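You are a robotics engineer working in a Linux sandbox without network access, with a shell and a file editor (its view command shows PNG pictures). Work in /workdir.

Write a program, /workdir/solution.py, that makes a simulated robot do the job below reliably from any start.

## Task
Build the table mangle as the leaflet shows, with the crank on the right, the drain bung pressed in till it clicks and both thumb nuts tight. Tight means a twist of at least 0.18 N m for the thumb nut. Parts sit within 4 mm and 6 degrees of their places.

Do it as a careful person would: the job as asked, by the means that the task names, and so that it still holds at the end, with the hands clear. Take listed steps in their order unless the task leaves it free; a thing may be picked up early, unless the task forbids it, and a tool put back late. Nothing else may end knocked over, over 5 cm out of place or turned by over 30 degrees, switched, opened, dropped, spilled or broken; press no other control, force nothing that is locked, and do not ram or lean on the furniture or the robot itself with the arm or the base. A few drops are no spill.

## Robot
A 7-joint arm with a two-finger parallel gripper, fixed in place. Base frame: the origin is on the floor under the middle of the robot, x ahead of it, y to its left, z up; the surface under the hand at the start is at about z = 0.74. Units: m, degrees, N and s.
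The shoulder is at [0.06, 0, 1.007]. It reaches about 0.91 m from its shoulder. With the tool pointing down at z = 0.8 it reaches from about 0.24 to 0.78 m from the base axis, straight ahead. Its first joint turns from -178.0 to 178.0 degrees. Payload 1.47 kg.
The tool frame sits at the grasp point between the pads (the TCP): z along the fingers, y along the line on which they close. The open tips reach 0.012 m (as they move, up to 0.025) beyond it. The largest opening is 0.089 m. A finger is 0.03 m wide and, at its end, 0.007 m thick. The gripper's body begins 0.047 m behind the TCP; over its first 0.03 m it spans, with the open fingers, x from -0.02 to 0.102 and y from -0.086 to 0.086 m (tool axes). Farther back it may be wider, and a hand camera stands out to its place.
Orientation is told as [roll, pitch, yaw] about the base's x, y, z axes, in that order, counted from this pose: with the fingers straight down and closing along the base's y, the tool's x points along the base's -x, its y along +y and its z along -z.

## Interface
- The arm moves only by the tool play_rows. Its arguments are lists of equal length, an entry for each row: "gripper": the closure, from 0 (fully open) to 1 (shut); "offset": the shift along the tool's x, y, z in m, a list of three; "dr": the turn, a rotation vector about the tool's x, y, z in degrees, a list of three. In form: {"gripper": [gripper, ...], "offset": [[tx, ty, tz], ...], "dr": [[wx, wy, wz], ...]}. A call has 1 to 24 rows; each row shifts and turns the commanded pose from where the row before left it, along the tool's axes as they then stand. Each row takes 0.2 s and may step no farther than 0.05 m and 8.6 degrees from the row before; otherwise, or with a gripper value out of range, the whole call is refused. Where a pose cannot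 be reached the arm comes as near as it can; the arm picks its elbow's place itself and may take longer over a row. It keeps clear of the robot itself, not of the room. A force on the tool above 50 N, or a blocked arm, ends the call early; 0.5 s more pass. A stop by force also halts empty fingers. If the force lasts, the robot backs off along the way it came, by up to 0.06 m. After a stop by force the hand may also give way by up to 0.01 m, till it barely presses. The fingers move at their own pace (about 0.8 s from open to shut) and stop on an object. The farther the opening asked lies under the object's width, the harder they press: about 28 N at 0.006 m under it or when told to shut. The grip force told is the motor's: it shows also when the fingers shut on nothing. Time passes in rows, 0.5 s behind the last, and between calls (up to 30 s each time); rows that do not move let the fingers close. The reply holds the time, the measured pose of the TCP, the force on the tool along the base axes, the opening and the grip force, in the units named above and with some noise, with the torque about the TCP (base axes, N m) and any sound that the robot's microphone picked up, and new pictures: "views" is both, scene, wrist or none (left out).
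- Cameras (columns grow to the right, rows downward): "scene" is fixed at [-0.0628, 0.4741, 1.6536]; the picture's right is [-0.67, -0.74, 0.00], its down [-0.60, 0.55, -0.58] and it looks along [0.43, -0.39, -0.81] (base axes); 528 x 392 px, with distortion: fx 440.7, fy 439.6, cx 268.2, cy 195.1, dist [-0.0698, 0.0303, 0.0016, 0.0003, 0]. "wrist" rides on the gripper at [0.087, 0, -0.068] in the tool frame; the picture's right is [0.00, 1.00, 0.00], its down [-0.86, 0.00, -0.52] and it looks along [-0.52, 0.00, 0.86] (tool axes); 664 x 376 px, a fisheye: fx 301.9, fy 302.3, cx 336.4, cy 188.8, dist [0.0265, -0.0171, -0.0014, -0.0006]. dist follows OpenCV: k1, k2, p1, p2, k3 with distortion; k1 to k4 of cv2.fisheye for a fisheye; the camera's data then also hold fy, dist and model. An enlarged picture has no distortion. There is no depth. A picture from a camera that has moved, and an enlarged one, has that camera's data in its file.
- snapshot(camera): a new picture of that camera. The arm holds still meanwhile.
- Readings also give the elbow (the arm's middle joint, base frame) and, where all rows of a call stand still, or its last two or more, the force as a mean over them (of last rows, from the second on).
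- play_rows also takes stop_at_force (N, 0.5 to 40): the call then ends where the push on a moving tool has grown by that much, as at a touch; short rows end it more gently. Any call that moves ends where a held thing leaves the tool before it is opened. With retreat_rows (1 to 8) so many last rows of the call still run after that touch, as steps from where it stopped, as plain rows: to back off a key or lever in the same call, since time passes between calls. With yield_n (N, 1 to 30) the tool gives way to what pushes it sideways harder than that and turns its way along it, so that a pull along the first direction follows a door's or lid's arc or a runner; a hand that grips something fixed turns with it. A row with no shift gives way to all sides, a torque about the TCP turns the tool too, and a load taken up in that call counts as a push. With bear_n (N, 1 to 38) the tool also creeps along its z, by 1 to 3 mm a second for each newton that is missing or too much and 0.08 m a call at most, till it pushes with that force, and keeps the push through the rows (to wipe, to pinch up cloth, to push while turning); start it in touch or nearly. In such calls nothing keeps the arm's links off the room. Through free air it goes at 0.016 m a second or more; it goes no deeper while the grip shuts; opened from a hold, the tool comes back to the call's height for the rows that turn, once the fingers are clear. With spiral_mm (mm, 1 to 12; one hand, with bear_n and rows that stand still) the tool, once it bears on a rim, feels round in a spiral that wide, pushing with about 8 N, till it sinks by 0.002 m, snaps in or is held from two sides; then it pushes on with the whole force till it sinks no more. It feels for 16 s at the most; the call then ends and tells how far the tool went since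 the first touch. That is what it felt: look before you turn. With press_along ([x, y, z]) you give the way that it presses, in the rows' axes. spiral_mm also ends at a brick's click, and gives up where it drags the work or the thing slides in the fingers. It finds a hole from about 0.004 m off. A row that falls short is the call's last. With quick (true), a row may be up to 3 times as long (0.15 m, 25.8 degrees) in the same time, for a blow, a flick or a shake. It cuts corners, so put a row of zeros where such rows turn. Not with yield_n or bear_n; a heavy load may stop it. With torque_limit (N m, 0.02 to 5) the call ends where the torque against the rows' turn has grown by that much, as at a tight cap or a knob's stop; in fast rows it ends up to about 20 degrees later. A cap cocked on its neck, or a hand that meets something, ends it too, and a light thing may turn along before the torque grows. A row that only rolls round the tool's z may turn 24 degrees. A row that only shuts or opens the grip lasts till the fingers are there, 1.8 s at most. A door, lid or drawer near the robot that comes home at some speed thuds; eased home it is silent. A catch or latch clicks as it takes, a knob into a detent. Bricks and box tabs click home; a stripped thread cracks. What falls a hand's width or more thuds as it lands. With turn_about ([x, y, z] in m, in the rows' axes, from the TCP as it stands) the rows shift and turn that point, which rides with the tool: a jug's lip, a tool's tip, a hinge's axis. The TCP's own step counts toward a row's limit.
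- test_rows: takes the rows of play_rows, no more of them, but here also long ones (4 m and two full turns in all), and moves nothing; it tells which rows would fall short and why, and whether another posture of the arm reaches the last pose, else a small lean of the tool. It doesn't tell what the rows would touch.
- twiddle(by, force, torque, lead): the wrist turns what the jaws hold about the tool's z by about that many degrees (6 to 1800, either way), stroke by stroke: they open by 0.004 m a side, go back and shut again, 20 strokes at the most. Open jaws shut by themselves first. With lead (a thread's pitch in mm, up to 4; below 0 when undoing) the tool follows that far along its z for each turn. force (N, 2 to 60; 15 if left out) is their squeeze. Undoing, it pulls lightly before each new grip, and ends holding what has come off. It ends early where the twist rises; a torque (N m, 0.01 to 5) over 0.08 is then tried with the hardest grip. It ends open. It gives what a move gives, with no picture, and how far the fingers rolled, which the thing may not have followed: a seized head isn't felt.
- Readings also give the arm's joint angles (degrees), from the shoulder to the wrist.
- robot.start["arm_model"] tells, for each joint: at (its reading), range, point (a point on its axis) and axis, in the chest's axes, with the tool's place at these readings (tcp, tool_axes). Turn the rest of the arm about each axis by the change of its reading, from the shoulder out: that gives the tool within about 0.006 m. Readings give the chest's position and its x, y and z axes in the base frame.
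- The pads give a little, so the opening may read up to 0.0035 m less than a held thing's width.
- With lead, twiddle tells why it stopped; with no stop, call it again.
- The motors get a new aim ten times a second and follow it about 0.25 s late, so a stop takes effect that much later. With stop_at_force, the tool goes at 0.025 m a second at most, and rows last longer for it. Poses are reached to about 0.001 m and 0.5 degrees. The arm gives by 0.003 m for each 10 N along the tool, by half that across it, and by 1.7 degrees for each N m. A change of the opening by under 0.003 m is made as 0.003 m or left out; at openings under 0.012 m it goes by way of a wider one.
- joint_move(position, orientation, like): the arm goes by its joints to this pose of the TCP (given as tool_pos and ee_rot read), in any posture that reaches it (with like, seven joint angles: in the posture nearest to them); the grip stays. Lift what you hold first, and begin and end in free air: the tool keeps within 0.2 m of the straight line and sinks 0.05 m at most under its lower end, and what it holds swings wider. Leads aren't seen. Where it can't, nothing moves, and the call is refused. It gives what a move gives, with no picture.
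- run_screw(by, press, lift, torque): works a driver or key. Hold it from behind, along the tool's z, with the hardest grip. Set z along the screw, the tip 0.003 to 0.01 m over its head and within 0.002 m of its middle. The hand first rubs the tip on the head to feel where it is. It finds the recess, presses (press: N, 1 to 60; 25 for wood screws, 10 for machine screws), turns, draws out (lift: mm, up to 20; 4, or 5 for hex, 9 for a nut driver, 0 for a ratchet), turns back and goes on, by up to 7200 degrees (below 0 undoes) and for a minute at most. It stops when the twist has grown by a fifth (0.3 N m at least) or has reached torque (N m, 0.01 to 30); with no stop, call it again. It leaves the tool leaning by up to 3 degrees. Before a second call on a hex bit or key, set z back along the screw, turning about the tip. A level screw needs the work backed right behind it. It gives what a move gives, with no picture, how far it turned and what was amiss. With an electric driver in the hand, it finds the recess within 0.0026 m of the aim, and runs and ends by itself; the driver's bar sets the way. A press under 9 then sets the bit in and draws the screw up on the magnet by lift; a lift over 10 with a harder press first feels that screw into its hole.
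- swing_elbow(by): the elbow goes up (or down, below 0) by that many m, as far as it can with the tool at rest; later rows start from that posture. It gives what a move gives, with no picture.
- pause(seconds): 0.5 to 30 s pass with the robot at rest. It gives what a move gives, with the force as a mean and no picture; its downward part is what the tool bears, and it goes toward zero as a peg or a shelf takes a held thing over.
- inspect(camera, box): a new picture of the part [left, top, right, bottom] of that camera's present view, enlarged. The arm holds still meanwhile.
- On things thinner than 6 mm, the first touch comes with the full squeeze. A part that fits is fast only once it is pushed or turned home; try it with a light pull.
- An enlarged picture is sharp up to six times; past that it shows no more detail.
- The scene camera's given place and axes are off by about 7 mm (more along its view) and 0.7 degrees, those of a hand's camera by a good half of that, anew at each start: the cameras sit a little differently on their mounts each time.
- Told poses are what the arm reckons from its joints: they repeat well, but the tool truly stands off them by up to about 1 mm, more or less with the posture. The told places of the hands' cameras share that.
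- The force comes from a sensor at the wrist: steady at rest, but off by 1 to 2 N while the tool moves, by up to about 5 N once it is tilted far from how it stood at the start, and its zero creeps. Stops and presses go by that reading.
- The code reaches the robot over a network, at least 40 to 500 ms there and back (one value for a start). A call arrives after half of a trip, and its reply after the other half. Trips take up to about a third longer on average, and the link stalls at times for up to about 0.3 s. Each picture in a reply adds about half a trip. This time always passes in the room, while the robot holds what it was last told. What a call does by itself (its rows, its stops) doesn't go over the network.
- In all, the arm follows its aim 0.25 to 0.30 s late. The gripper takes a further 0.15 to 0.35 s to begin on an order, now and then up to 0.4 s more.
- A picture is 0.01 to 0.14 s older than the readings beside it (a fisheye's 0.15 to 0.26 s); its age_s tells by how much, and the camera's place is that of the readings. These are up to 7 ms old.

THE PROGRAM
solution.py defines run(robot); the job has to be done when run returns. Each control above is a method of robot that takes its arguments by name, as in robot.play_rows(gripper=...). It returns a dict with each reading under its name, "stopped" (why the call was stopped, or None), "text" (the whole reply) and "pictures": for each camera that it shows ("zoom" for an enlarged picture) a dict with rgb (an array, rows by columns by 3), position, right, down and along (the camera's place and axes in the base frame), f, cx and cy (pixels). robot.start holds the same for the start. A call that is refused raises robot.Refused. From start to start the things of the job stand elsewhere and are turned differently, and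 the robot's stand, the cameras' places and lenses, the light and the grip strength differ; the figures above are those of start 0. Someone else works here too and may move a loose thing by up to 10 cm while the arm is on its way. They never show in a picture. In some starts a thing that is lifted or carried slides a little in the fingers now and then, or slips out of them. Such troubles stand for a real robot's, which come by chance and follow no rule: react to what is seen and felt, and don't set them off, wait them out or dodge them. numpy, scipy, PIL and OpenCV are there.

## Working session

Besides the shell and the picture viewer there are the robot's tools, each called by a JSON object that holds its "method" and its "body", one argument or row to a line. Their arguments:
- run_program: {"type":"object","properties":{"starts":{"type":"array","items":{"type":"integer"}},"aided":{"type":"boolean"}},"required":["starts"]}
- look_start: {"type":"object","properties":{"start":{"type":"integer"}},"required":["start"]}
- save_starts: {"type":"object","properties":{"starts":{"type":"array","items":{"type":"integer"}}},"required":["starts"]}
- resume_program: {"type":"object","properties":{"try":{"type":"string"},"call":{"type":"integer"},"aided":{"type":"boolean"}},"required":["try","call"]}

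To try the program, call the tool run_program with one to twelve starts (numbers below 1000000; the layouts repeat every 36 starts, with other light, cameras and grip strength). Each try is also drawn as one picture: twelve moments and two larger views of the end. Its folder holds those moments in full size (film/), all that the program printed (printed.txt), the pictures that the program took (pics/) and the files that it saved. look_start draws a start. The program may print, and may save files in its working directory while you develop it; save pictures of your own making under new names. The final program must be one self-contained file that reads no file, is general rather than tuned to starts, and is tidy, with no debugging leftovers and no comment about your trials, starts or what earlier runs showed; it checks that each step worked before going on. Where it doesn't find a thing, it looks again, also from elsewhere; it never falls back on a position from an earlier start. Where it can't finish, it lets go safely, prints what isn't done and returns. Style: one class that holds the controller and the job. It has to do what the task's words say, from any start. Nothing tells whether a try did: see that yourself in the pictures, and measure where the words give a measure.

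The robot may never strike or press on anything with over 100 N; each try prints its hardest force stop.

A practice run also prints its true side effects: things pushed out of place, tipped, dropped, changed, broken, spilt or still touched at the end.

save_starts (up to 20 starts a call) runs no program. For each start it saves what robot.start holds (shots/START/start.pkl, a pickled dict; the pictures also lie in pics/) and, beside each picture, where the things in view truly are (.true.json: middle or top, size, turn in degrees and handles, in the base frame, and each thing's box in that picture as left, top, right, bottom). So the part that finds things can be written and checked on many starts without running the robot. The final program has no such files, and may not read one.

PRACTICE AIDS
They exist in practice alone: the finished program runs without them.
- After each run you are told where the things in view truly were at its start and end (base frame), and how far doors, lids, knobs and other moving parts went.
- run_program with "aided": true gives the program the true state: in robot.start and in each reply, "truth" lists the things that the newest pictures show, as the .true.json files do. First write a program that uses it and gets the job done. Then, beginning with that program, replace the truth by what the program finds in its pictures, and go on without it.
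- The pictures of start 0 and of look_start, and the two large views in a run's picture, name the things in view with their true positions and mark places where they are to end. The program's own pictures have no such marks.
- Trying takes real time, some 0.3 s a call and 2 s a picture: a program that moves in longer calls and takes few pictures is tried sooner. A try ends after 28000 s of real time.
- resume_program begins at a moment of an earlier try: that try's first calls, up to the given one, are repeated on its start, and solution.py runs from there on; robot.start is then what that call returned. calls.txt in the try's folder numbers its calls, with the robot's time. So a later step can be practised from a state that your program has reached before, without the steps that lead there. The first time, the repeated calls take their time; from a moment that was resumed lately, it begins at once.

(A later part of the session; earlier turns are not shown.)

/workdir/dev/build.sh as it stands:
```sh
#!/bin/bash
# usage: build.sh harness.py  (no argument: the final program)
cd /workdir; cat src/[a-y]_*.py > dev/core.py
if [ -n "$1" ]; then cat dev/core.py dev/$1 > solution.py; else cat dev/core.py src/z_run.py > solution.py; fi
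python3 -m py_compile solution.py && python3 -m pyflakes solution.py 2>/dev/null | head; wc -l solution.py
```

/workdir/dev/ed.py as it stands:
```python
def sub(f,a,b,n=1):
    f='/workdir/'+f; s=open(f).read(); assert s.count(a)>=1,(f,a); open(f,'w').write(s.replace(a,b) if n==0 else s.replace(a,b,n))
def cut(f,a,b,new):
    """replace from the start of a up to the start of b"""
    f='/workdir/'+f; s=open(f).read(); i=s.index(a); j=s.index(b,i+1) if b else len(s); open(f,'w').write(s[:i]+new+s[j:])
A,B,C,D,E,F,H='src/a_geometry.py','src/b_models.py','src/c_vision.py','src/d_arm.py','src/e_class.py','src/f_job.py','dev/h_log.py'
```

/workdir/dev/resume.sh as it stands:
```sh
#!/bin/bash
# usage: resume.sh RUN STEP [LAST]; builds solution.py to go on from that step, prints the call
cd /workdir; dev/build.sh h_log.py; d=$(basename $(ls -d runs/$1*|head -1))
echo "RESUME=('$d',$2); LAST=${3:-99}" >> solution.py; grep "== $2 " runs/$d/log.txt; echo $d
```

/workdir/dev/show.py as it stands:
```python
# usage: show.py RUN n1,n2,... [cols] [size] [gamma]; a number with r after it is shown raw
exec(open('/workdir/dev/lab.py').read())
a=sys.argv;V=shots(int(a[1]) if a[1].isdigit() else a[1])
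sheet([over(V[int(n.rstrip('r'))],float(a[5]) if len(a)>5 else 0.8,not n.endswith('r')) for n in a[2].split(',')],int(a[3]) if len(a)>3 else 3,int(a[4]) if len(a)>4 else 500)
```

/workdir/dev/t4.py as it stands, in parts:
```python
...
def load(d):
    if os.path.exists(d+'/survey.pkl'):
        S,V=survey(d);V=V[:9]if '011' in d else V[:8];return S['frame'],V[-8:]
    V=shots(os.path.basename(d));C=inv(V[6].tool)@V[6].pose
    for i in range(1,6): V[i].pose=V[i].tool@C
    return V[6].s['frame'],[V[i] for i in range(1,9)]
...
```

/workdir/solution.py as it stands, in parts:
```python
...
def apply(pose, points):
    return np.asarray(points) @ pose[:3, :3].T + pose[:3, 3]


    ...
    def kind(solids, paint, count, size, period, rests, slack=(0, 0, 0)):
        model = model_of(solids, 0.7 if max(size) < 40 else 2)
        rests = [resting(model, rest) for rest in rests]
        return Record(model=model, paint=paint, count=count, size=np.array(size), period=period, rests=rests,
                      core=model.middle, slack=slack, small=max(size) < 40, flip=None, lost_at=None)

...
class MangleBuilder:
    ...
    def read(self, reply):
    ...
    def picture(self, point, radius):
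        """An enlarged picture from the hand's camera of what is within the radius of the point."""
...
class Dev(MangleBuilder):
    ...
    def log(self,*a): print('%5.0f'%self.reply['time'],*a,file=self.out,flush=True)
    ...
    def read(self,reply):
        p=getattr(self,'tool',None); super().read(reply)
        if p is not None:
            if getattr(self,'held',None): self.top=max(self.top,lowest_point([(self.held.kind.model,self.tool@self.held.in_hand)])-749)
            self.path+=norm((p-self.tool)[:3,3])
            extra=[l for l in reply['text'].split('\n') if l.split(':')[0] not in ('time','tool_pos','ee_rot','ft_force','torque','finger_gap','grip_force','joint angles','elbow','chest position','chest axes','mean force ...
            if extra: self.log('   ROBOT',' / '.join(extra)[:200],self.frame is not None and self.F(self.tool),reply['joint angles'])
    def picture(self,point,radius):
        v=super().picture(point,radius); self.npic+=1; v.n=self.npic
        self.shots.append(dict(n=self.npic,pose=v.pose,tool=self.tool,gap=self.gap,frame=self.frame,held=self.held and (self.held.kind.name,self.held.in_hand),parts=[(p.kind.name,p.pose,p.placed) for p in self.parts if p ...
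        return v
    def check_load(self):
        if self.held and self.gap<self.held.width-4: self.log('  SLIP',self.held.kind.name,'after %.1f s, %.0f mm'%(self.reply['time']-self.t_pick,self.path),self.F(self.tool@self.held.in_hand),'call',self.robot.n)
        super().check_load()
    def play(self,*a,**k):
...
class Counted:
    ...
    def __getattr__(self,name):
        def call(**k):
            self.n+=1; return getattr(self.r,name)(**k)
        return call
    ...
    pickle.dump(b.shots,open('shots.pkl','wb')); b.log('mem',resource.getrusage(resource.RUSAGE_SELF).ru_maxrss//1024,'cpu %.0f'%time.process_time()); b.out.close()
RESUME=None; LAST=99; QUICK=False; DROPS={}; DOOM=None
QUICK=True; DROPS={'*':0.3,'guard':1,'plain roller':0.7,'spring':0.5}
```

```bash
cd /workdir; for d in runs/03[34]*; do echo $d; awk '/== 1 /{f=1} /== 2 /{f=0} f' $d/log.txt | grep "sink.*\[5[0-9]\.\|plan cost\|seat bung\|bear\|sink 9" | cut -c1-130 | head -9; done 2>/dev/null | head -120
```

```text
runs/033_start34
  107   plan cost 22.0 lift 2.2 take [-105.7 -92.4 8.0 | 57.6 -76.0 57.6] grip [20.6 0.0 34.5 | 172.6 0.0 -51.1] 0.3s
  125   plan cost 22.0 lift 2.2 take [-105.6 -92.1 7.9 | 57.7 -76.0 57.7] grip [20.6 0.0 34.5 | 172.6 0.0 -51.1] 0.3s
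  148    sink 4.5 left 0.0 F [-0.1  0.3  0.6] [54.8 -27.1 15.5 | -0.3 -0.2 120.3]
  155   seat bung pic 20 merit 1.03 sup 0.84 n 223 off 1.6 [55.1 -29.3 13.2 | 0.0 -0.2 -0.9]
  178    sink 9.0 left 4.3 F [-0.2 -0.2  0.7] 
  180    bear 15 [-2.63 -4.21 14.23] [47.0 -22.1 64.3 | 54.1 171.0 0.4] [13.3, 18.9, 48.1, 128.5, -22.6, 41.1, -22.6]
  186   seat bung pic 21 merit 1.09 sup 0.84 n 235 off 0.1 [54.8 -27.6 13.1 | -0.1 -0.2 -0.0]
runs/033_start35
  118   plan cost 25.2 lift 2.2 take [-28.3 -116.6 8.2 | -4.9 -89.9 -4.9] grip [20.6 0.0 34.5 | 172.6 0.0 -51.1] 0.3s
  151    sink 4.4 left 0.0 F [0.3 0.  1. ] [53.7 -28.0 15.8 | 0.0 0.1 120.2]
  159   seat bung pic 18 merit 1.10 sup 0.88 n 216 off 2.7 [53.9 -30.4 13.3 | 0.0 0.0 1.1]
  185    sink 9.0 left 3.7 F [-0.1  0.1  0.2] 
  188    bear 15 [-3.33 -1.1  14.44] [46.6 -22.1 64.3 | 54.1 171.4 0.5] [-83.0, 61.9, 89.1, 131.3, -69.2, 71.4, -10.4]
  191    bear 25 [-6.12 -2.   23.76] [46.5 -21.9 63.1 | 53.9 171.3 0.6] [-82.8, 61.8, 88.8, 131.3, -69.3, 71.2, -10.3]
  197   seat bung pic 19 merit 1.18 sup 0.91 n 233 off 0.5 [53.8 -28.3 13.0 | -0.2 -0.0 -0.3]
runs/033_start37
  149   plan cost 19.9 lift 2.2 take [-47.2 125.8 8.3 | 4.7 -89.9 4.7] grip [20.6 0.0 34.5 | 172.6 0.0 -51.1] 0.3s
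  184    sink 4.5 left 0.0 F [-0.1  0.3  0.3] [55.5 -26.9 15.8 | -0.1 -0.4 120.0]
  191   seat bung pic 25 merit 1.03 sup 0.82 n 234 off 1.6 [55.7 -28.9 13.3 | -0.4 -0.2 1.1]
  214    sink 9.0 left 3.1 F [-0.5  0.2 -0.1] 
  216    bear 15 [-5.   -0.06 14.71] [46.8 -23.2 65.2 | 53.7 171.4 -0.2] [27.2, -10.9, -22.5, 156.7, -8.0, 33.9, -43.5]
  219    bear 25 [-9.42  0.54 24.44] [47.1 -23.6 63.9 | 53.7 171.3 -0.4] [27.2, -10.6, -22.5, 156.6, -7.8, 33.8, -43.7]
  224   seat bung pic 26 merit 1.03 sup 0.82 n 232 off 0.5 [55.7 -27.7 13.2 | -0.4 -0.2 0.4]
runs/033_start38
  184   plan cost 16.8 lift 2.2 take [-17.4 122.6 7.8 | -8.5 -89.7 -8.5] grip [20.6 0.0 34.5 | 172.6 0.0 -51.1] 0.3s
  223    sink 4.5 left 0.0 F [ 0.2  0.3 -0.1] [54.5 -27.4 15.3 | -0.1 -0.2 120.2]
  230   seat bung pic 25 merit 1.06 sup 0.87 n 216 off 2.2 [53.9 -30.2 13.2 | -0.3 -0.1 -1.3]
  254    sink 9.0 left 3.7 F [0.2 0.3 0.3] 
  257    bear 15 [-3.87  0.12 14.2 ] [48.8 -21.9 65.5 | -54.8 -171.4 -0.0] [-1.3, 6.9, -1.3, 136.8, 0.5, 36.2, -57.6]
  260    bear 25 [-7.99  0.23 24.23] [49.1 -21.2 64.3 | 54.8 171.4 -0.2] [-1.3, 7.3, -1.3, 136.5, 0.3, 36.3, -57.4]
  266   seat bung pic 26 merit 1.08 sup 0.83 n 233 off 0.2 [54.2 -27.9 12.9 | -0.4 -0.1 -0.1]
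runs/033_start41
  153   plan cost 17.8 lift 2.2 take [-369.9 -123.2 8.4 | -103.5 -38.7 -103.5] grip [20.6 0.0 34.5 | 172.6 0.0 -51.1] 0.3s
  178   plan cost 17.9 lift 2.2 take [-369.3 -123.5 8.2 | -103.4 -38.7 -103.4] grip [20.6 0.0 34.5 | 172.6 0.0 -51.1] 0.3s
  200   plan cost 17.9 lift 2.2 take [-369.5 -123.2 8.0 | -103.5 -38.7 -103.5] grip [20.6 0.0 34.5 | 172.6 0.0 -51.1] 0.3s
  222   plan cost 17.9 lift 2.2 take [-369.3 -123.2 7.8 | -103.5 -38.7 -103.5] grip [20.6 0.0 34.5 | 172.6 0.0 -51.1] 0.3s
  244   plan cost 18.0 lift 2.2 take [-369.2 -123.1 7.7 | -103.5 -38.6 -103.5] grip [20.6 0.0 34.5 | 172.6 0.0 -51.1] 0.3s
  266   plan cost 17.9 lift 2.2 take [-369.3 -123.3 7.6 | -103.5 -38.7 -103.5] grip [20.6 0.0 34.5 | 172.6 0.0 -51.1] 0.3s
  287   plan cost 18.0 lift 2.2 take [-369.1 -123.3 7.4 | -103.5 -38.6 -103.5] grip [20.6 0.0 34.5 | 172.6 0.0 -51.1] 0.3s
  309   plan cost 18.0 lift 2.2 take [-369.1 -123.5 7.3 | -103.5 -38.6 -103.5] grip [20.6 0.0 34.5 | 172.6 0.0 -51.1] 0.3s
  314 SAY Stopped: a step went wrong too often. Not done: the drain bung, the left bearing, the right bearing, the crank roller, t
runs/033_start43
  322   plan cost 20.5 lift 2.2 take [-229.1 -45.5 8.3 | 33.5 -85.4 33.5] grip [20.6 0.0 34.5 | 172.6 0.0 -51.1] 0.3s
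  351    sink 4.4 left 0.0 F [0.4 0.4 3.8] [54.8 -26.7 16.6 | -0.1 -0.4 119.7]
  358   seat bung pic 45 merit 0.07 sup 0.22 n 178 off 4.8 [55.6 -22.3 12.9 | 0.2 0.2 -0.0]
  371   seat bung pic 46 merit 0.09 sup 0.26 n 214 off 4.2 [51.8 -24.8 13.3 | 0.1 0.0 0.9]
  464   plan cost 18.0 lift 2.2 take [72.5 121.4 8.7 | -12.5 -89.4 -12.5] grip [20.6 0.0 34.5 | 172.6 0.0 -51.1] 0.3s
  485    sink 5.2 left 0.0 F [1.1 0.5 2.2] [55.0 -27.0 15.4 | -0.1 0.0 119.9]
  492   seat bung pic 65 merit 1.08 sup 0.84 n 214 off 2.2 [55.5 -29.3 13.3 | 0.1 -0.1 1.1]
  509    sink 9.0 left 4.4 F [ 0.1 -0.4  0.7] 
  511    bear 15 [-3.07 -1.82 14.19] [48.6 -21.0 65.8 | 54.3 171.5 0.3] [-93.9, 36.3, 90.3, 142.9, -50.8, 50.2, -20.6]
runs/033_start45
  155   plan cost 16.8 lift 2.2 take [-294.7 -43.9 8.8 | 54.5 -77.5 54.5] grip [20.6 0.0 34.5 | 172.6 0.0 -51.1] 0.3s
  188    sink 3.9 left 0.0 F [-0.6  0.5  1. ] [55.0 -28.7 16.0 | -0.4 0.3 119.8]
  195   seat bung pic 25 merit 1.05 sup 0.83 n 232 off 2.7 [55.2 -31.5 13.2 | -0.6 -0.2 -0.3]
  218    sink 9.0 left 2.6 F [-0.5  0.1  1.6] 
  220    bear 15 [-2.75 -2.66 13.67] [47.8 -22.8 64.5 | 53.8 171.3 -0.2] [37.5, 11.1, 17.2, 131.9, -5.9, 38.0, -41.2]
  223    bear 25 [-4.02 -4.76 23.8 ] [47.5 -21.0 63.4 | 53.7 171.2 0.1] [37.7, 11.5, 17.1, 131.7, -6.3, 37.7, -40.7]
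  228   seat bung pic 26 merit 1.05 sup 0.82 n 234 off 0.3 [54.6 -29.1 13.1 | -0.6 -0.1 0.5]
runs/033_start50
  116   plan cost 22.0 lift 2.2 take [-19.7 -122.6 8.4 | -5.0 -89.9 -5.0] grip [20.6 0.0 34.5 | 172.6 0.0 -51.1] 0.3s
  149    sink 5.2 left 0.0 F [-0.3  0.3  1.1] [54.3 -27.8 16.1 | -0.1 0.3 119.5]
  155   seat bung pic 21 merit 1.08 sup 0.85 n 229 off 2.5 [55.5 -30.4 13.3 | -0.2 -0.2 -0.5]
  174    sink 9.0 left 3.7 F [0.1 0.2 0.4] 
  177    bear 15 [-2.06 -3.56 13.91] [48.2 -21.6 63.6 | 54.6 171.3 0.1] [17.2, 27.6, 44.6, 117.1, -27.3, 45.9, -21.7]
  182   seat bung pic 22 merit 1.06 sup 0.83 n 229 off 0.4 [55.3 -28.1 13.2 | -0.1 -0.2 -0.8]
runs/034_start39
  273   plan cost 18.7 lift 2.2 take [-72.2 120.4 7.9 | -118.5 -17.0 -118.5] grip [20.6 0.0 34.5 | 172.6 0.0 -51.1] 0.6s
  305    sink 4.5 left 0.0 F [-0.5 -1.1  5.9] [54.6 -27.7 18.0 | -0.3 0.2 120.3]
  312   seat bung pic 36 merit 0.04 sup 0.24 n 214 off 3.7 [58.1 -26.3 13.2 | -0.1 -0.1 0.1]
  323   seat bung pic 37 merit 0.03 sup 0.19 n 216 off 4.1 [58.3 -25.8 13.1 | 0.1 -0.0 -0.8]
  419    bear 4 [ 0.7 -3.6  6.3] [23.9 1.2 46.7 | 41.0 149.9 -8.9] [26.9, 23.7, 35.2, 120.8, -34.1, 64.2, -20.9]
  438   seat bung pic 47 merit 0.04 sup 0.22 n 178 off 4.7 [56.9 -23.6 12.6 | -0.2 0.1 -0.7]
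  508    bear 4 [ 0.2 -0.8  2. ] [19.4 -1.0 46.6 | 40.6 150.1 -8.7] [20.6, 25.7, 42.7, 120.9, -37.4, 65.9, -18.3]
  526   seat bung pic 57 merit 0.05 sup 0.20 n 217 off 3.7 [57.3 -25.0 13.1 | 0.1 -0.1 -0.7]
  622    bear 4 [0.3 0.2 0.8] [26.8 12.9 49.0 | 60.3 144.1 -13.4] [19.5, 30.1, 42.0, 114.0, -33.4, 70.9, -9.5]
runs/034_start40
  246   seat bung pic 30 merit 0.03 sup 0.26 n 234 off 4.0 [57.4 -31.9 12.9 | 0.2 -0.0 -0.9]
  296   plan cost 22.2 lift 2.2 take [-49.3 118.0 8.2 | -9.3 -89.6 -9.3] grip [20.6 0.0 34.5 | 172.6 0.0 -51.1] 0.5s
  335    sink 4.0 left 0.0 F [-0.6  0.5 -1.4] [56.0 -28.3 15.7 | -0.2 -0.5 120.6]
  342   seat bung pic 42 merit 1.12 sup 0.82 n 233 off 2.2 [55.7 -30.3 12.7 | -0.1 0.1 -0.3]
  363    sink 9.0 left 4.3 F [-0.1  0.5  0.8] 
  366    bear 15 [-2.88  3.72 14.06] [46.4 -22.1 65.2 | 54.1 171.5 0.1] [-37.2, 10.6, -15.2, 132.4, 4.2, 37.4, -65.3]
  369    bear 25 [-4.49  5.31 23.88] [46.3 -20.7 63.8 | 54.1 171.4 0.5] [-37.1, 10.9, -15.2, 132.3, 4.2, 37.0, -65.2]
  374   seat bung pic 43 merit 1.17 sup 0.87 n 231 off 0.3 [56.2 -28.4 12.8 | 0.0 0.0 0.5]
runs/034_start41
  168   plan cost 17.9 lift 2.2 take [-42.9 122.6 7.5 | -121.6 -11.6 -121.6] grip [20.6 0.0 34.5 | 172.6 0.0 -51.1] 0.5s
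  200    sink 4.8 left 0.0 F [-1.1  1.1 -1. ] [54.8 -27.4 15.6 | 0.2 0.4 119.8]
  208   seat bung pic 25 merit 1.12 sup 0.80 n 236 off 0.6 [54.5 -28.0 13.0 | -0.3 -0.1 -0.4]
  229    sink 9.0 left 3.7 F [-0.3 -0.3  0.5] 
  232    bear 15 [-2.98 -2.73 14.31] [47.8 -21.0 64.8 | 54.2 171.4 0.6] [57.8, 10.2, -9.5, 132.8, 2.3, 36.9, -53.4]
  235    bear 25 [-6.7  -6.74 24.12] [47.6 -21.5 63.7 | 54.2 171.3 0.3] [57.8, 10.3, -9.5, 132.8, 2.1, 37.0, -53.2]
  240   seat bung pic 26 merit 1.11 sup 0.83 n 236 off 0.7 [54.1 -27.9 13.0 | -0.3 -0.1 -0.1]
runs/034_start42
  206   plan cost 24.8 lift 2.2 take [-147.7 -127.9 8.2 | -121.7 -11.3 -121.7] grip [20.6 0.0 34.5 | 172.6 0.0 -51.1] 1.1s
  243    sink 4.9 left 0.0 F [-1.1 -0.4  0.4] [55.0 -27.7 15.5 | -0.1 0.1 119.8]
  251   seat bung pic 29 merit 1.29 sup 0.89 n 233 off 1.5 [54.5 -29.2 12.8 | -0.3 0.1 -0.9]
  273    sink 9.0 left 4.5 F [-0.5 -0.2  1.4] 
  276    bear 15 [-2.57 -2.36 13.51] [47.9 -20.9 65.7 | -54.6 -171.4 -0.2] [39.1, 17.7, 2.9, 121.7, -1.2, 40.4, -56.7]
  279    bear 25 [-6.13 -5.29 24.12] [48.2 -20.7 64.6 | 54.6 171.5 0.3] [39.2, 18.0, 2.9, 121.5, -1.5, 40.5, -56.5]
  285   seat bung pic 30 merit 1.10 sup 0.82 n 233 off 0.5 [55.0 -28.1 12.9 | -0.2 0.0 -0.8]
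runs/034_start44
  108   plan cost 15.1 lift 2.2 take [-165.3 -104.7 -0.3 | 0.0 0.0 143.6] grip [20.6 0.0 34.5 | 172.6 0.0 -51.1] 0.7s
  144    sink 4.7 left 0.0 F [0.  0.5 1.7] [55.8 -27.0 16.0 | -0.2 0.2 120.8]
  151   seat bung pic 18 merit 1.15 sup 0.88 n 222 off 2.7 [55.2 -29.5 12.8 | 0.1 0.1 -0.3]
  171    sink 9.0 left 4.7 F [ 0.2 -0.3  0.6] 
  174    bear 15 [-4.15 -2.03 14.31] [47.5 -23.1 65.5 | -53.2 -171.8 -0.4] [22.8, 12.1, 6.5, 129.9, -2.0, 37.8, -70.2]
  176    bear 25 [-8.57 -3.82 24.24] [47.2 -23.2 64.5 | 53.4 171.9 0.1] [22.9, 12.3, 6.5, 129.8, -2.2, 37.8, -69.8]
  183   seat bung pic 19 merit 1.11 sup 0.86 n 222 off 1.0 [55.7 -27.8 12.7 | -0.1 0.1 0.5]
runs/034_start46
  154   plan cost 21.2 lift 2.2 take [-76.5 127.8 8.3 | 7.6 -89.8 7.6] grip [20.6 0.0 34.5 | 172.6 0.0 -51.1] 0.6s
  185    sink 4.7 left 0.0 F [-0.2 -0.1  1.7] [54.7 -27.4 15.6 | -0.3 -0.4 120.0]
  192   seat bung pic 25 merit 1.15 sup 0.91 n 235 off 1.9 [55.0 -29.6 12.9 | 0.1 -0.1 -0.1]
  209    sink 9.0 left 5.3 F [-0.3 -0.7  0.4] 
  212    bear 15 [-4.62 -0.23 14.69] [47.9 -21.8 65.3 | 54.1 171.4 0.1] [5.3, -10.0, 0.3, 156.8, -0.2, 33.3, -49.1]
  214    bear 25 [-6.93 -1.33 24.43] [47.8 -20.8 64.8 | 54.2 171.3 0.0] [5.3, -9.6, 0.4, 156.5, -0.5, 33.3, -48.8]
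  217    bear 32 [-9.81 -0.16 31.48] [47.8 -20.9 64.2 | 54.2 171.3 0.0] [5.3, -9.5, 0.4, 156.5, -0.5, 33.1, -48.8]
  222   seat bung pic 26 merit 1.03 sup 0.83 n 235 off 0.5 [54.8 -27.9 12.9 | 0.1 -0.1 -0.7]
runs/034_start47
```

```bash
cd /workdir; python3 dev/show.py 034_start39 35,36,37r,105,106,143 3 500
```

```text
(no output)
```

View /tmp/a.png

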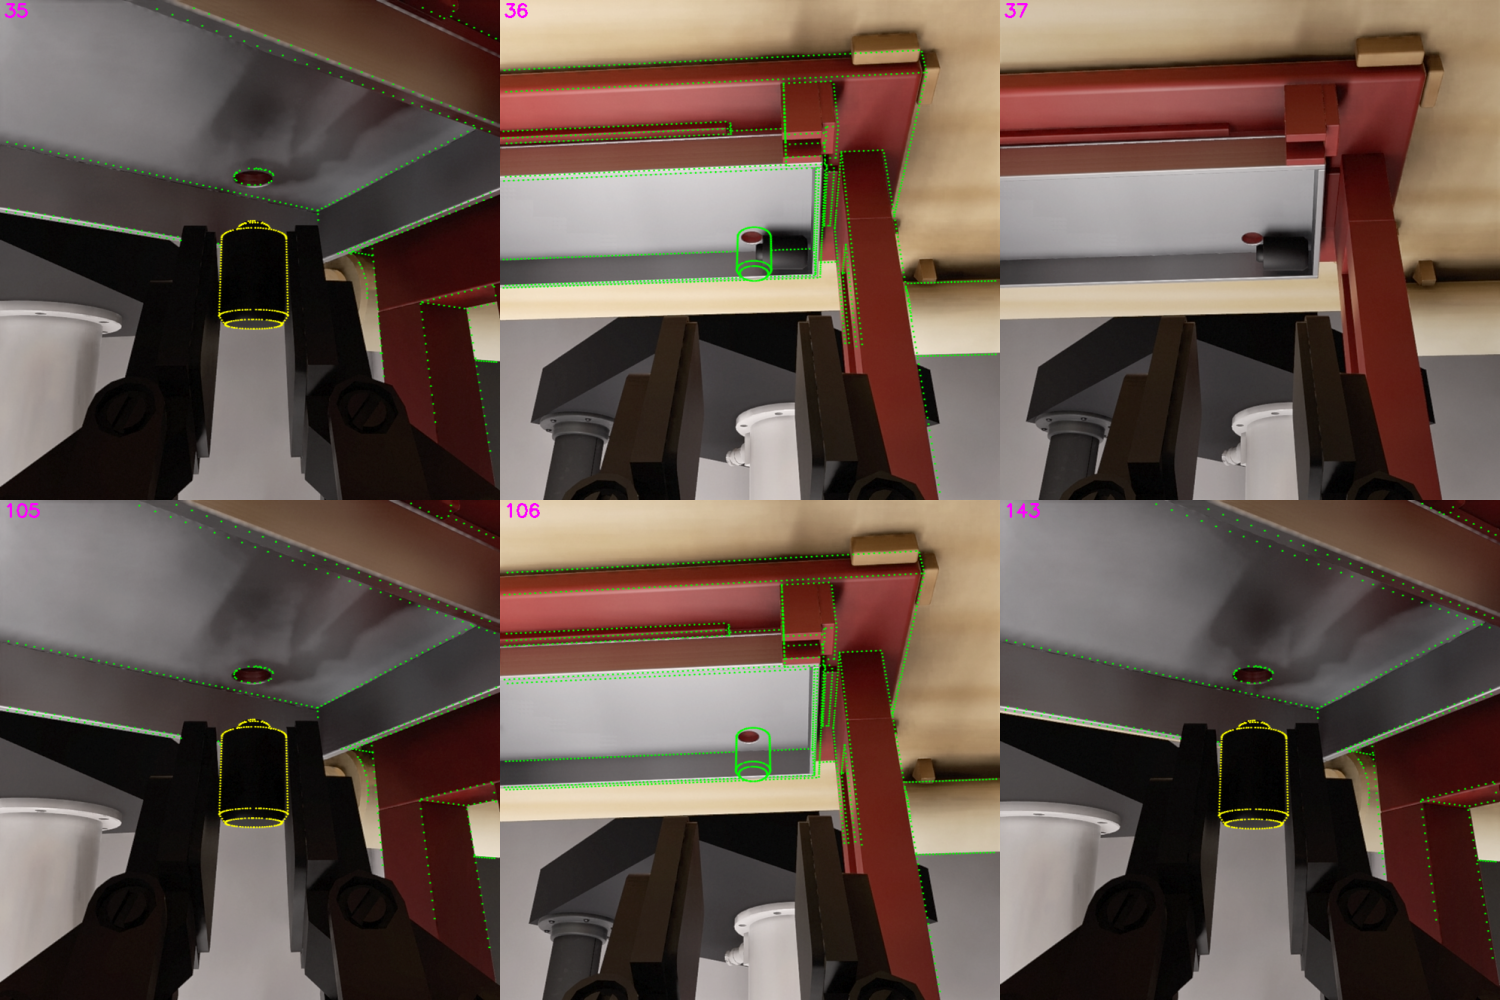

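```bash
cd /workdir; cp -r src src_ctx9a; cat > /tmp/e1.py <<'EOF'
exec(open('/workdir/dev/ed.py').read())
sub(H,"""        v=super().picture(point,radius); self.npic+=1; v.n=self.npic
""","""        v=super().picture(point,radius); self.npic+=1; v.n=self.npic
        for t in self.robot.last.get('truth') or []:
            for p in self.parts:
                c=np.array(t['centre'])*1000;P=self.tool@p.in_hand if p is self.held else p.pose
                if p.kind.name in TRUE and p.kind.name in t['name'] and norm(c-P[:3,3])<60: self.log('      true',t['name'],((c-apply(P,p.kind.model.middle))@self.frame[:3,:3]).round(1),{k:w for k,w in t.items() if k not in('name','box','size')})
""")
sub(H,"self.n+=1; return getattr(self.r,name)(**k)","self.n+=1; self.last=getattr(self.r,name)(**k); return self.last")
sub(H,"RESUME=None;","TRUE=(); RESUME=None;")
EOF
python3 /tmp/e1.py; dev/resume.sh 034_start39 1 2; echo "TRUE=('bung','pan'); TRIES=1" >> solution.py; python3 -c "
import json;print(json.load(open('shots/3/pics/000_scene.true.json'))['things'][:3])"
```

```text
2054 solution.py
  202 == 1 fit_bung () call 84 real 213
034_start39
[{'name': 'drip pan', 'centre': [0.035, 0.481, 0.759], 'size': [0.176, 0.086, 0.02], 'yaw': 128.0, 'tilt': 0, 'foot_top_z': [0.749, 0.769], 'box': [113, 158, 169, 204]}, {'name': 'crank roller', 'centre': [0.418, 0.104, 0.771], 'size': [0.074, 0.044, 0.287], 'yaw': 45.0, 'tilt': 90, 'foot_top_z': [0.737, 0.804], 'box': [225, 251, 353, 339]}, {'name': 'plain roller', 'centre': [0.141, 0.566, 0.776], 'size': [0.044, 0.044, 0.228], 'yaw': 45.0, 'tilt': 90, 'foot_top_z': [0.754, 0.798], 'box': [163, 141, 212, 180]}]
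```

{"method": "resume_program", "body": {
  "try": "034_start39",
  "call": 84,
  "aided": true
}}

```text
start 39: the program ran to its end; ended at 345 s after 67 calls; force stops 0; side effects: none; picture: runs/035_start39/film.png
truly, at the start (base frame, m): drip pan middle [0.035, 0.481, 0.759], turned 128.0 degrees; crank roller middle [0.418, 0.104, 0.771], turned 45.0 degrees; plain roller middle [0.141, 0.566, 0.776], turned 45.0 degrees; bronze bearing middle [0.502, 0.338, 0.762], turned -51.0 degrees; pressure block middle [0.527, 0.145, 0.765], turned -45.0 degrees; pressure spring middle [0.502, 0.25, 0.76], turned -3.0 degrees; bronze bearing middle [0.566, 0.11, 0.762], turned -66.0 degrees; pressure block middle [0.599, 0.148, 0.765], turned 41.0 degrees; pressure spring middle [0.542, 0.074, 0.76], turned -47.0 degrees; top bar middle [0.229, 0.598, 0.763], turned 138.0 degrees; splash guard middle [0.605, 0.265, 0.779], turned -45.0 degrees; thumb nut middle [0.581, 0.233, 0.757], turned 13.0 degrees; thumb nut middle [0.634, 0.189, 0.757], turned -34.0 degrees; drain bung middle [0.104, 0.345, 0.757], turned 91.0 degrees; mangle frame middle [0.307, 0.349, 0.846], turned -45.0 degrees
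truly, at the end (base frame, m): drip pan middle [0.305, 0.347, 0.773], turned -45.0 degrees; crank roller middle [0.418, 0.104, 0.77], turned 45.0 degrees; plain roller middle [0.141, 0.566, 0.776], turned -135.0 degrees; bronze bearing middle [0.502, 0.338, 0.762], turned -51.0 degrees; pressure block middle [0.527, 0.145, 0.765], turned -45.0 degrees; pressure spring middle [0.502, 0.25, 0.76], turned -3.0 degrees; bronze bearing middle [0.566, 0.11, 0.762], turned -66.0 degrees; pressure block middle [0.599, 0.148, 0.765], turned 41.0 degrees; pressure spring middle [0.542, 0.074, 0.76], turned -47.0 degrees; top bar middle [0.229, 0.598, 0.763], turned 138.0 degrees; splash guard middle [0.605, 0.265, 0.779], turned -45.0 degrees; thumb nut middle [0.581, 0.233, 0.757], turned 13.0 degrees; thumb nut middle [0.634, 0.189, 0.757], turned -34.0 degrees; drain bung middle [0.324, 0.288, 0.776], turned 64.0 degrees; mangle frame middle [0.307, 0.349, 0.846], turned -45.0 degrees; mangle board middle [0.318, 0.361, 0.751], turned -45.0 degrees
The mangle is built.
```

```bash
cd /workdir; cut -c1-250 runs/035_start39/log.txt | tail -42
```

```text
  237    sink 21.0 left 6.5 F [ 0.5 -0.4  1.1] [-72.1 121.6 8.7 | -12.6 89.4 12.5]
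  237    carried 13.1 s 335 mm top 30
  249       true drip pan [0.5 0.5 0.2] {'centre': [0.304, 0.347, 0.773], 'yaw': -45.0, 'tilt': 0, 'foot_top_z': [0.763, 0.783]}
  249       true drain bung [ 1.1 -1.2  0.1] {'centre': [0.349, 0.476, 0.758], 'yaw': 61.0, 'tilt': 90, 'foot_top_z': [0.748, 0.767]}
  254       true drip pan [0.5 0.5 0.2] {'centre': [0.304, 0.347, 0.773], 'yaw': -45.0, 'tilt': 0, 'foot_top_z': [0.763, 0.783]}
  254       true drain bung [ 1.1 -1.2  0.1] {'centre': [0.349, 0.476, 0.758], 'yaw': 61.0, 'tilt': 90, 'foot_top_z': [0.748, 0.767]}
  259       true drip pan [0.5 0.5 0.2] {'centre': [0.304, 0.347, 0.773], 'yaw': -45.0, 'tilt': 0, 'foot_top_z': [0.763, 0.783]}
  259       true drain bung [ 1.1 -1.2  0.1] {'centre': [0.349, 0.476, 0.758], 'yaw': 61.0, 'tilt': 90, 'foot_top_z': [0.748, 0.767]}
  259   FORGET bung [-72.5 121.4 8.5 | -12.6 89.4 12.6] pic 7 merit 1.04 firm 0.76
  259     match bung 0.77 sup 0.70 n 717 [-71.9 119.7 8.6 | -117.8 -18.2 -117.8] pics [5, 6, 7]
  266       true drip pan [0.5 0.5 0.2] {'centre': [0.304, 0.347, 0.773], 'yaw': -45.0, 'tilt': 0, 'foot_top_z': [0.763, 0.783]}
  266       true drain bung [0.6 0.2 0.1] {'centre': [0.349, 0.476, 0.758], 'yaw': 61.0, 'tilt': 90, 'foot_top_z': [0.748, 0.767]}
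  269       true drip pan [0.5 0.5 0.2] {'centre': [0.304, 0.347, 0.773], 'yaw': -45.0, 'tilt': 0, 'foot_top_z': [0.763, 0.783]}
  269       true drain bung [0.6 0.2 0.1] {'centre': [0.349, 0.476, 0.758], 'yaw': 61.0, 'tilt': 90, 'foot_top_z': [0.748, 0.767]}
  269   ends pic 9 [-71.8 119.8 8.3 | -118.4 -17.2 -118.4]
  269   plan cost 18.7 lift 2.2 take [-71.8 119.8 8.3 | -118.4 -17.2 -118.4] grip [20.6 0.0 34.5 | 172.6 0.0 -51.1] 0.3s
  275       true drip pan [0.5 0.5 0.2] {'centre': [0.304, 0.347, 0.773], 'yaw': -45.0, 'tilt': 0, 'foot_top_z': [0.763, 0.783]}
  275       true drain bung [0.4 0.3 0.3] {'centre': [0.349, 0.476, 0.758], 'yaw': 61.0, 'tilt': 90, 'foot_top_z': [0.748, 0.767]}
  278    sink 17.5 left 0.0 F [0.5 0.5 0.5] 
  282   picked pic 10 merit 0.76 firm 0.79 moved [-0.1 -0.4 0.2 | -0.3 -0.0 -0.0] gap 16.8 F [0.5 0.2 0.4] grip 17.9
  284    ROBOT out of reach, approached as far as the arm can: row 1 [-39.8 129.9 59.7 | 17.7 -122.1 9.7] [27.4, 47.9, 14.1, 86.8, 41.7, 77.7, -133.5]
  284    elbow [0.35, 0.0141, 1.074] [0.2771, 0.127, 1.166] [27.4, 47.9, 14.1, 86.8, 41.7, 77.7, -133.5]
  290       true drip pan [0.5 0.5 0.2] {'centre': [0.304, 0.347, 0.773], 'yaw': -45.0, 'tilt': 0, 'foot_top_z': [0.763, 0.783]}
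  290       true drain bung [ 0.6  0.1 -0.3] {'centre': [0.323, 0.287, 0.792], 'yaw': 65.0, 'tilt': 0, 'foot_top_z': [0.779, 0.805]}
  290    hold bung pic 11 0.82 214 [ 0.1 -0.3  0.1] [-0. -0.  0.]
  290    frame 1.00 86 [0.6 -1.2 -0.6 | 0.0 0.0 -0.0]
  300    sink 4.7 left 0.0 F [0.4 0.3 2.1] [55.0 -27.4 16.0 | -0.4 -0.0 120.1]
  300    carried 18.9 s 218 mm top 31
  307       true drip pan [0.5 1.  0.8] {'centre': [0.304, 0.346, 0.773], 'yaw': -45.0, 'tilt': 0, 'foot_top_z': [0.763, 0.783]}
  307       true drain bung [1.1 0.9 3.3] {'centre': [0.324, 0.287, 0.778], 'yaw': 64.0, 'tilt': 0, 'foot_top_z': [0.765, 0.79]}
  307    frame 0.67 768 [-0.5 -0.1 -0.0 | 0.0 0.0 0.0]
  307   seat bung pic 12 merit 1.06 sup 0.85 n 214 off 3.3 [55.1 -30.9 13.2 | 0.0 -0.0 0.9]
  326    sink 9.0 left 5.0 F [0.6 0.  0.7] 
  329    bear 15 [-2.5  -2.62 14.61] [47.5 -21.7 65.7 | 54.1 171.6 0.3] [54.2, 1.5, -5.5, 143.8, 0.1, 34.6, -51.7]
  332    ROBOT heard: snap [47.6 -21.2 64.6 | 54.1 171.6 0.4] [54.1, 1.8, -5.4, 143.7, 0.0, 34.3, -51.6]
  332    bear 25 [-5.1  -5.17 24.32] [47.6 -21.2 64.6 | 54.1 171.6 0.4] [54.1, 1.8, -5.4, 143.7, 0.0, 34.3, -51.6]
  338       true drip pan [1.  2.5 0.8] {'centre': [0.305, 0.347, 0.773], 'yaw': -45.0, 'tilt': 0, 'foot_top_z': [0.763, 0.783]}
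  338       true drain bung [0.9 1.7 1.3] {'centre': [0.324, 0.288, 0.776], 'yaw': 64.0, 'tilt': 0, 'foot_top_z': [0.764, 0.789]}
  338    frame 0.72 617 [0.0 -0.5 -0.4 | 0.0 0.0 0.0]
  338   seat bung pic 13 merit 1.06 sup 0.80 n 233 off 1.1 [54.9 -26.7 12.9 | -0.2 -0.0 0.1]
  338 SAY The mangle is built. pic 13 call 147
  345 mem 340 cpu 13
```

```bash
cd /workdir; awk '$1>=1725 && $1<=1875' runs/034_start40/log.txt | cut -c1-200; python3 dev/show.py 034_start40 184,186,187,189,190,191 3 500
```

```text
 1725   FORCED
 1727   SLIP guard after 7.6 s, 173 mm [134.9 126.3 56.5 | -7.4 0.2 -0.1] call 746
 1727   FORGET guard [134.9 126.3 56.5 | -7.4 0.2 -0.1] pic 178 merit 1.00 firm 0.96
 1727 SAY Trouble: the guard slipped out of the fingers. pic 178 call 746
 1741    frame 0.75 605 [0.2 0.1 0.5 | 0.0 0.0 0.0]
 1741   seat guard pic 179 merit 0.09 sup 0.40 n 276 off 4.5 [1.4 62.0 12.9 | -0.4 -0.0 0.7]
 1759   stock () {'fallen': True} [] missing ['guard'] 0.5s
 1772   stock () {} ['guard[173.5 133.6 0.1 | -5.3 0.4 0.1]'] missing [] 0.3s
 1775   plan cost 3.6 lift 0.0 take [173.5 133.6 0.1 | -5.3 0.4 0.1] grip [0.0 0.0 59.7 | 180.0 0.0 0.0] 0.2s
 1785    sink 29.7 left 0.0 F [-0.4  0.2  0. ] 
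 1788   picked pic 188 merit 1.20 firm 0.87 moved [0.1 1.2 -0.2 | 1.5 0.1 -0.0] gap 4.9 F [-0.4  0.3 -1.1] grip 26.8
 1795    hold guard pic 189 0.97 146 [ 0.   0.3 -0.3] [0.  0.  0.1]
 1795    frame 0.72 243 [0.1 -0.2 -0.1 | 0.0 0.0 -0.0]
 1806    hold guard pic 190 0.92 147 [ 0.  -0.  -0.6] [-0.  0. -0.]
 1806    frame 0.71 256 [0.0 -0.3 0.0 | 0.0 0.0 -0.0]
 1806    carried 18.3 s 261 mm top 55
 1818    frame 0.77 450 [0.0 0.5 0.3 | 0.0 0.0 0.0]
 1818   seat guard pic 191 merit 0.14 sup 0.25 n 288 off 4.8 [-1.6 53.4 13.0 | 0.0 -0.1 -0.7]
 1818 SAY Trouble: the guard is not in its place. pic 191 call 793
 1831    frame 0.61 599 [-0.2 -0.2 0.2 | 0.0 0.0 0.0]
 1831   seat guard pic 192 merit 0.14 sup 0.24 n 288 off 3.6 [-1.4 54.7 13.2 | 0.3 0.2 0.3]
 1850     match guard 1.29 sup 0.91 n 942 [2.7 57.9 25.3 | -0.3 -7.3 0.1] pics [193, 194, 195, 196]
 1850   stock () {'fallen': True} ['guard[2.7 57.9 25.3 | -0.3 -7.3 0.1]'] missing [] 1.9s
 1865   FORGET guard [2.7 57.9 25.3 | -0.3 -7.3 0.1] pic 199 merit 0.89 firm 0.60
 1865     match guard 1.16 sup 0.91 n 998 [2.3 57.9 25.9 | -0.4 -6.4 0.1] pics [197, 198, 199]
 1871   plan None 0.5s
 1871   move aside [2.3 57.9 25.9 | -0.4 -6.4 0.1] -> None 4.0s
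 1871 SAY Trouble: the hand has no room to get at the guard. pic 200 call 815
```

View /tmp/a.png

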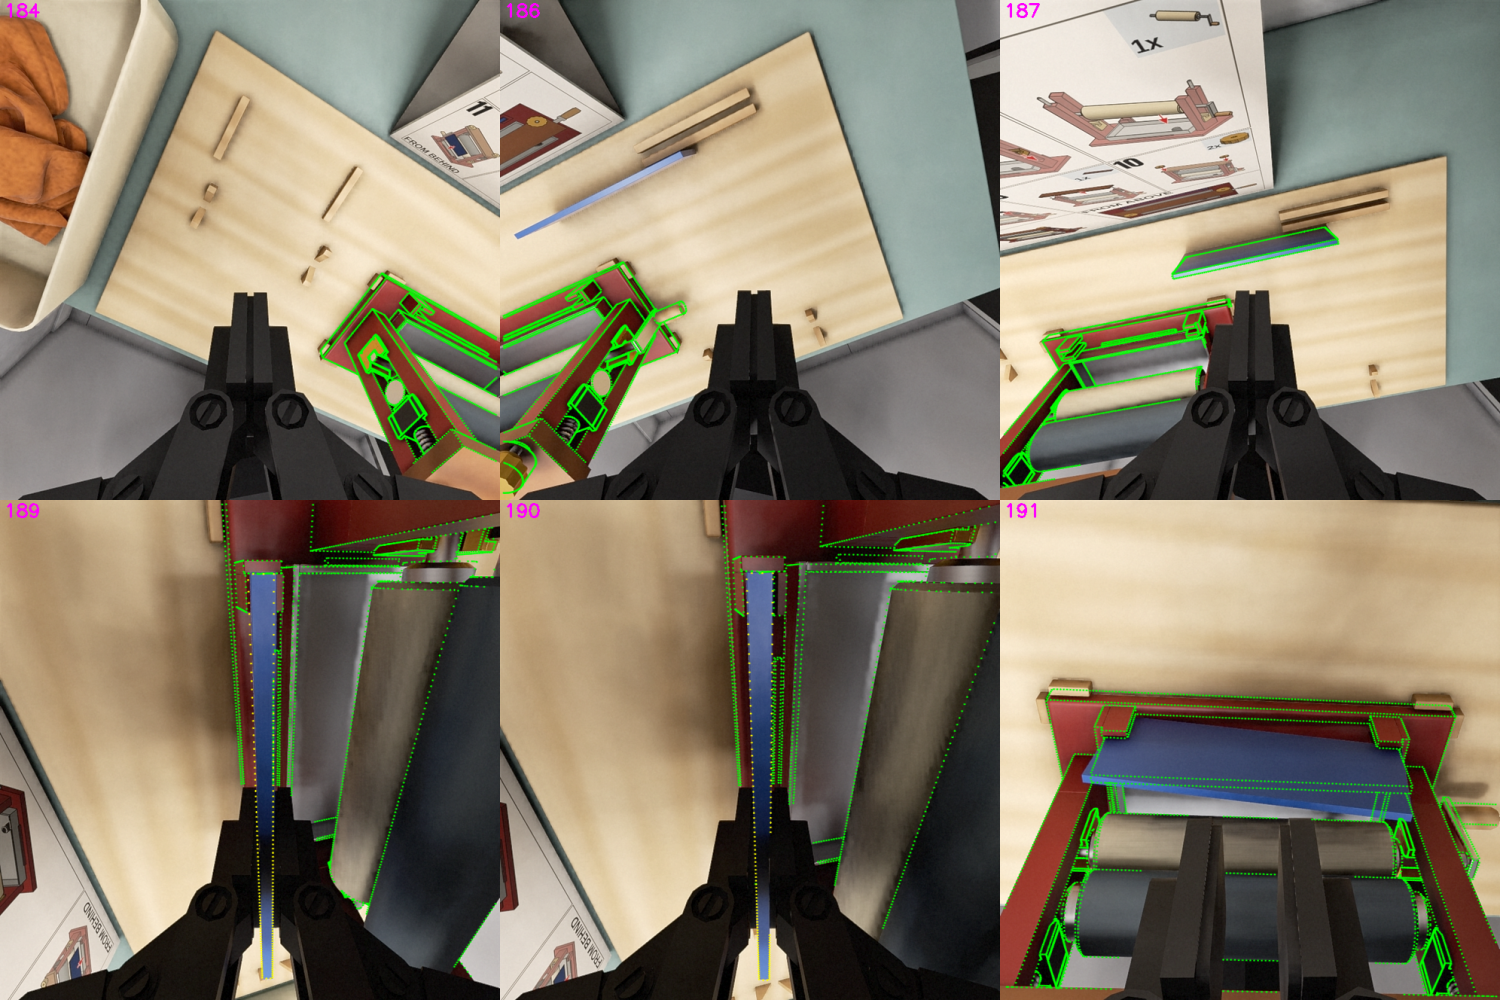

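```bash
cd /workdir; awk '$1>=490 && $1<=690' runs/034_start46/log.txt | cut -c1-200 | head -40; python3 dev/show.py 034_start46 54,55,56,57,60,63 3 500
```

```text
  490   FORCED
  494   SLIP crank roller after 10.2 s, 364 mm [262.1 103.9 101.1 | -20.0 -0.2 -0.1] call 231
  494   FORGET crank roller [262.1 103.9 101.1 | -20.0 -0.2 -0.1] pic 52 merit 0.66 firm 0.74
  494 SAY Trouble: the crank roller slipped out of the fingers. pic 52 call 231
  506    frame 0.84 819 [1.1 -0.2 0.2 | 0.0 0.0 -0.0]
  506   seat crank roller pic 53 merit 0.03 sup 0.26 n 478 off 2.8 [2.4 -2.2 69.3 | -20.0 -0.1 1.0]
  522     match crank roller 0.91 sup 0.90 n 615 [232.0 -35.1 23.6 | -13.6 -104.5 131.3] pics [54, 55, 56, 57]
  522   stock () {'fallen': True} [] missing ['crank roller'] 9.0s
  538   FORGET block [299.5 15.5 0.6 | -0.0 -0.0 -179.6] pic 60 merit -0.00 firm 0.00
  538   FORGET block [356.5 -3.7 0.6 | 0.0 0.0 123.1] pic 60 merit 0.03 firm 0.25
  538   stock () {} [] missing ['crank roller', 'block'] 16.5s
  557   stock () {} [] missing ['crank roller', 'block'] 10.3s
  557     match crank roller 0.77 sup 0.84 n 707 [232.4 -34.7 23.8 | -8.4 -70.2 149.9] pics [56, 57, 58, 59, 60, 61, 62, 63]
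  557     match block 0.70 sup 0.84 n 1985 [369.9 -13.9 14.3 | 76.0 64.7 -76.0] pics [56, 57, 58, 59, 60, 61, 62, 63]
  557     match block 0.34 sup 0.56 n 1757 [261.7 -70.9 17.4 | 89.8 -7.7 -7.7] pics [56, 57, 58, 59, 60, 61, 62, 63]
  557     match block 0.57 sup 0.63 n 375 [102.8 14.8 203.4 | -1.7 58.4 68.2] pics [56, 57, 58, 59, 60, 61, 62, 63]
  557   stock () {'fallen': True} ['block[369.9 -13.9 14.3 | 76.0 64.7 -76.0]', 'block[102.8 14.8 203.4 | -1.7 58.4 68.2]'] missing ['crank roller'] 182.4s
  595   FORGET block [102.8 14.8 203.4 | -1.7 58.4 68.2] pic 65 merit 0.01 firm 0.10
  598   stock () {} [] missing ['crank roller', 'block'] 10.1s
  598     match crank roller 0.78 sup 0.84 n 790 [232.5 -35.1 22.8 | -17.5 -134.0 104.3] pics [59, 60, 61, 62, 63, 64, 65, 66]
  598     match block 0.43 sup 0.61 n 1775 [261.7 -71.1 17.4 | 89.7 -8.0 -8.0] pics [59, 60, 61, 62, 63, 64, 65, 66]
  598     match block 0.66 sup 0.84 n 888 [369.6 -14.1 13.8 | 62.1 -74.0 62.7] pics [59, 60, 61, 62, 63, 64, 65, 66]
  598   stock () {'fallen': True} ['block[261.7 -71.1 17.4 | 89.7 -8.0 -8.0]'] missing ['crank roller'] 65.8s
  640   stock () {} [] missing ['crank roller'] 1.4s
  640     match crank roller 0.69 sup 0.83 n 762 [232.3 -35.7 21.1 | -21.6 -164.2 60.2] pics [62, 63, 64, 65, 66, 67, 68, 69]
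  640   stock () {'fallen': True} [] missing ['crank roller'] 9.0s
  662   FORGET spring [378.2 167.3 -0.5 | 0.0 0.0 12.3] pic 72 merit 0.00 firm 0.00
  662   stock () {} ['spring[374.7 165.2 -1.0 | 0.0 0.0 -4.8]'] missing ['crank roller'] 1.0s
  662     match crank roller 0.74 sup 0.87 n 670 [231.8 -35.4 21.5 | -11.1 -94.8 137.1] pics [65, 66, 67, 68, 69, 70, 71, 72]
  662   stock () {'fallen': True} [] missing ['crank roller'] 10.0s
  684   stock () {} [] missing ['crank roller'] 1.5s
  684     match crank roller 0.76 sup 0.85 n 805 [230.9 -35.4 20.5 | -17.5 -132.6 106.8] pics [68, 69, 70, 71, 72, 73, 74, 75]
  684   stock () {'fallen': True} [] missing ['crank roller'] 5.6s
  684 SAY Trouble: the crank roller was not found. pic 75 call 283
```

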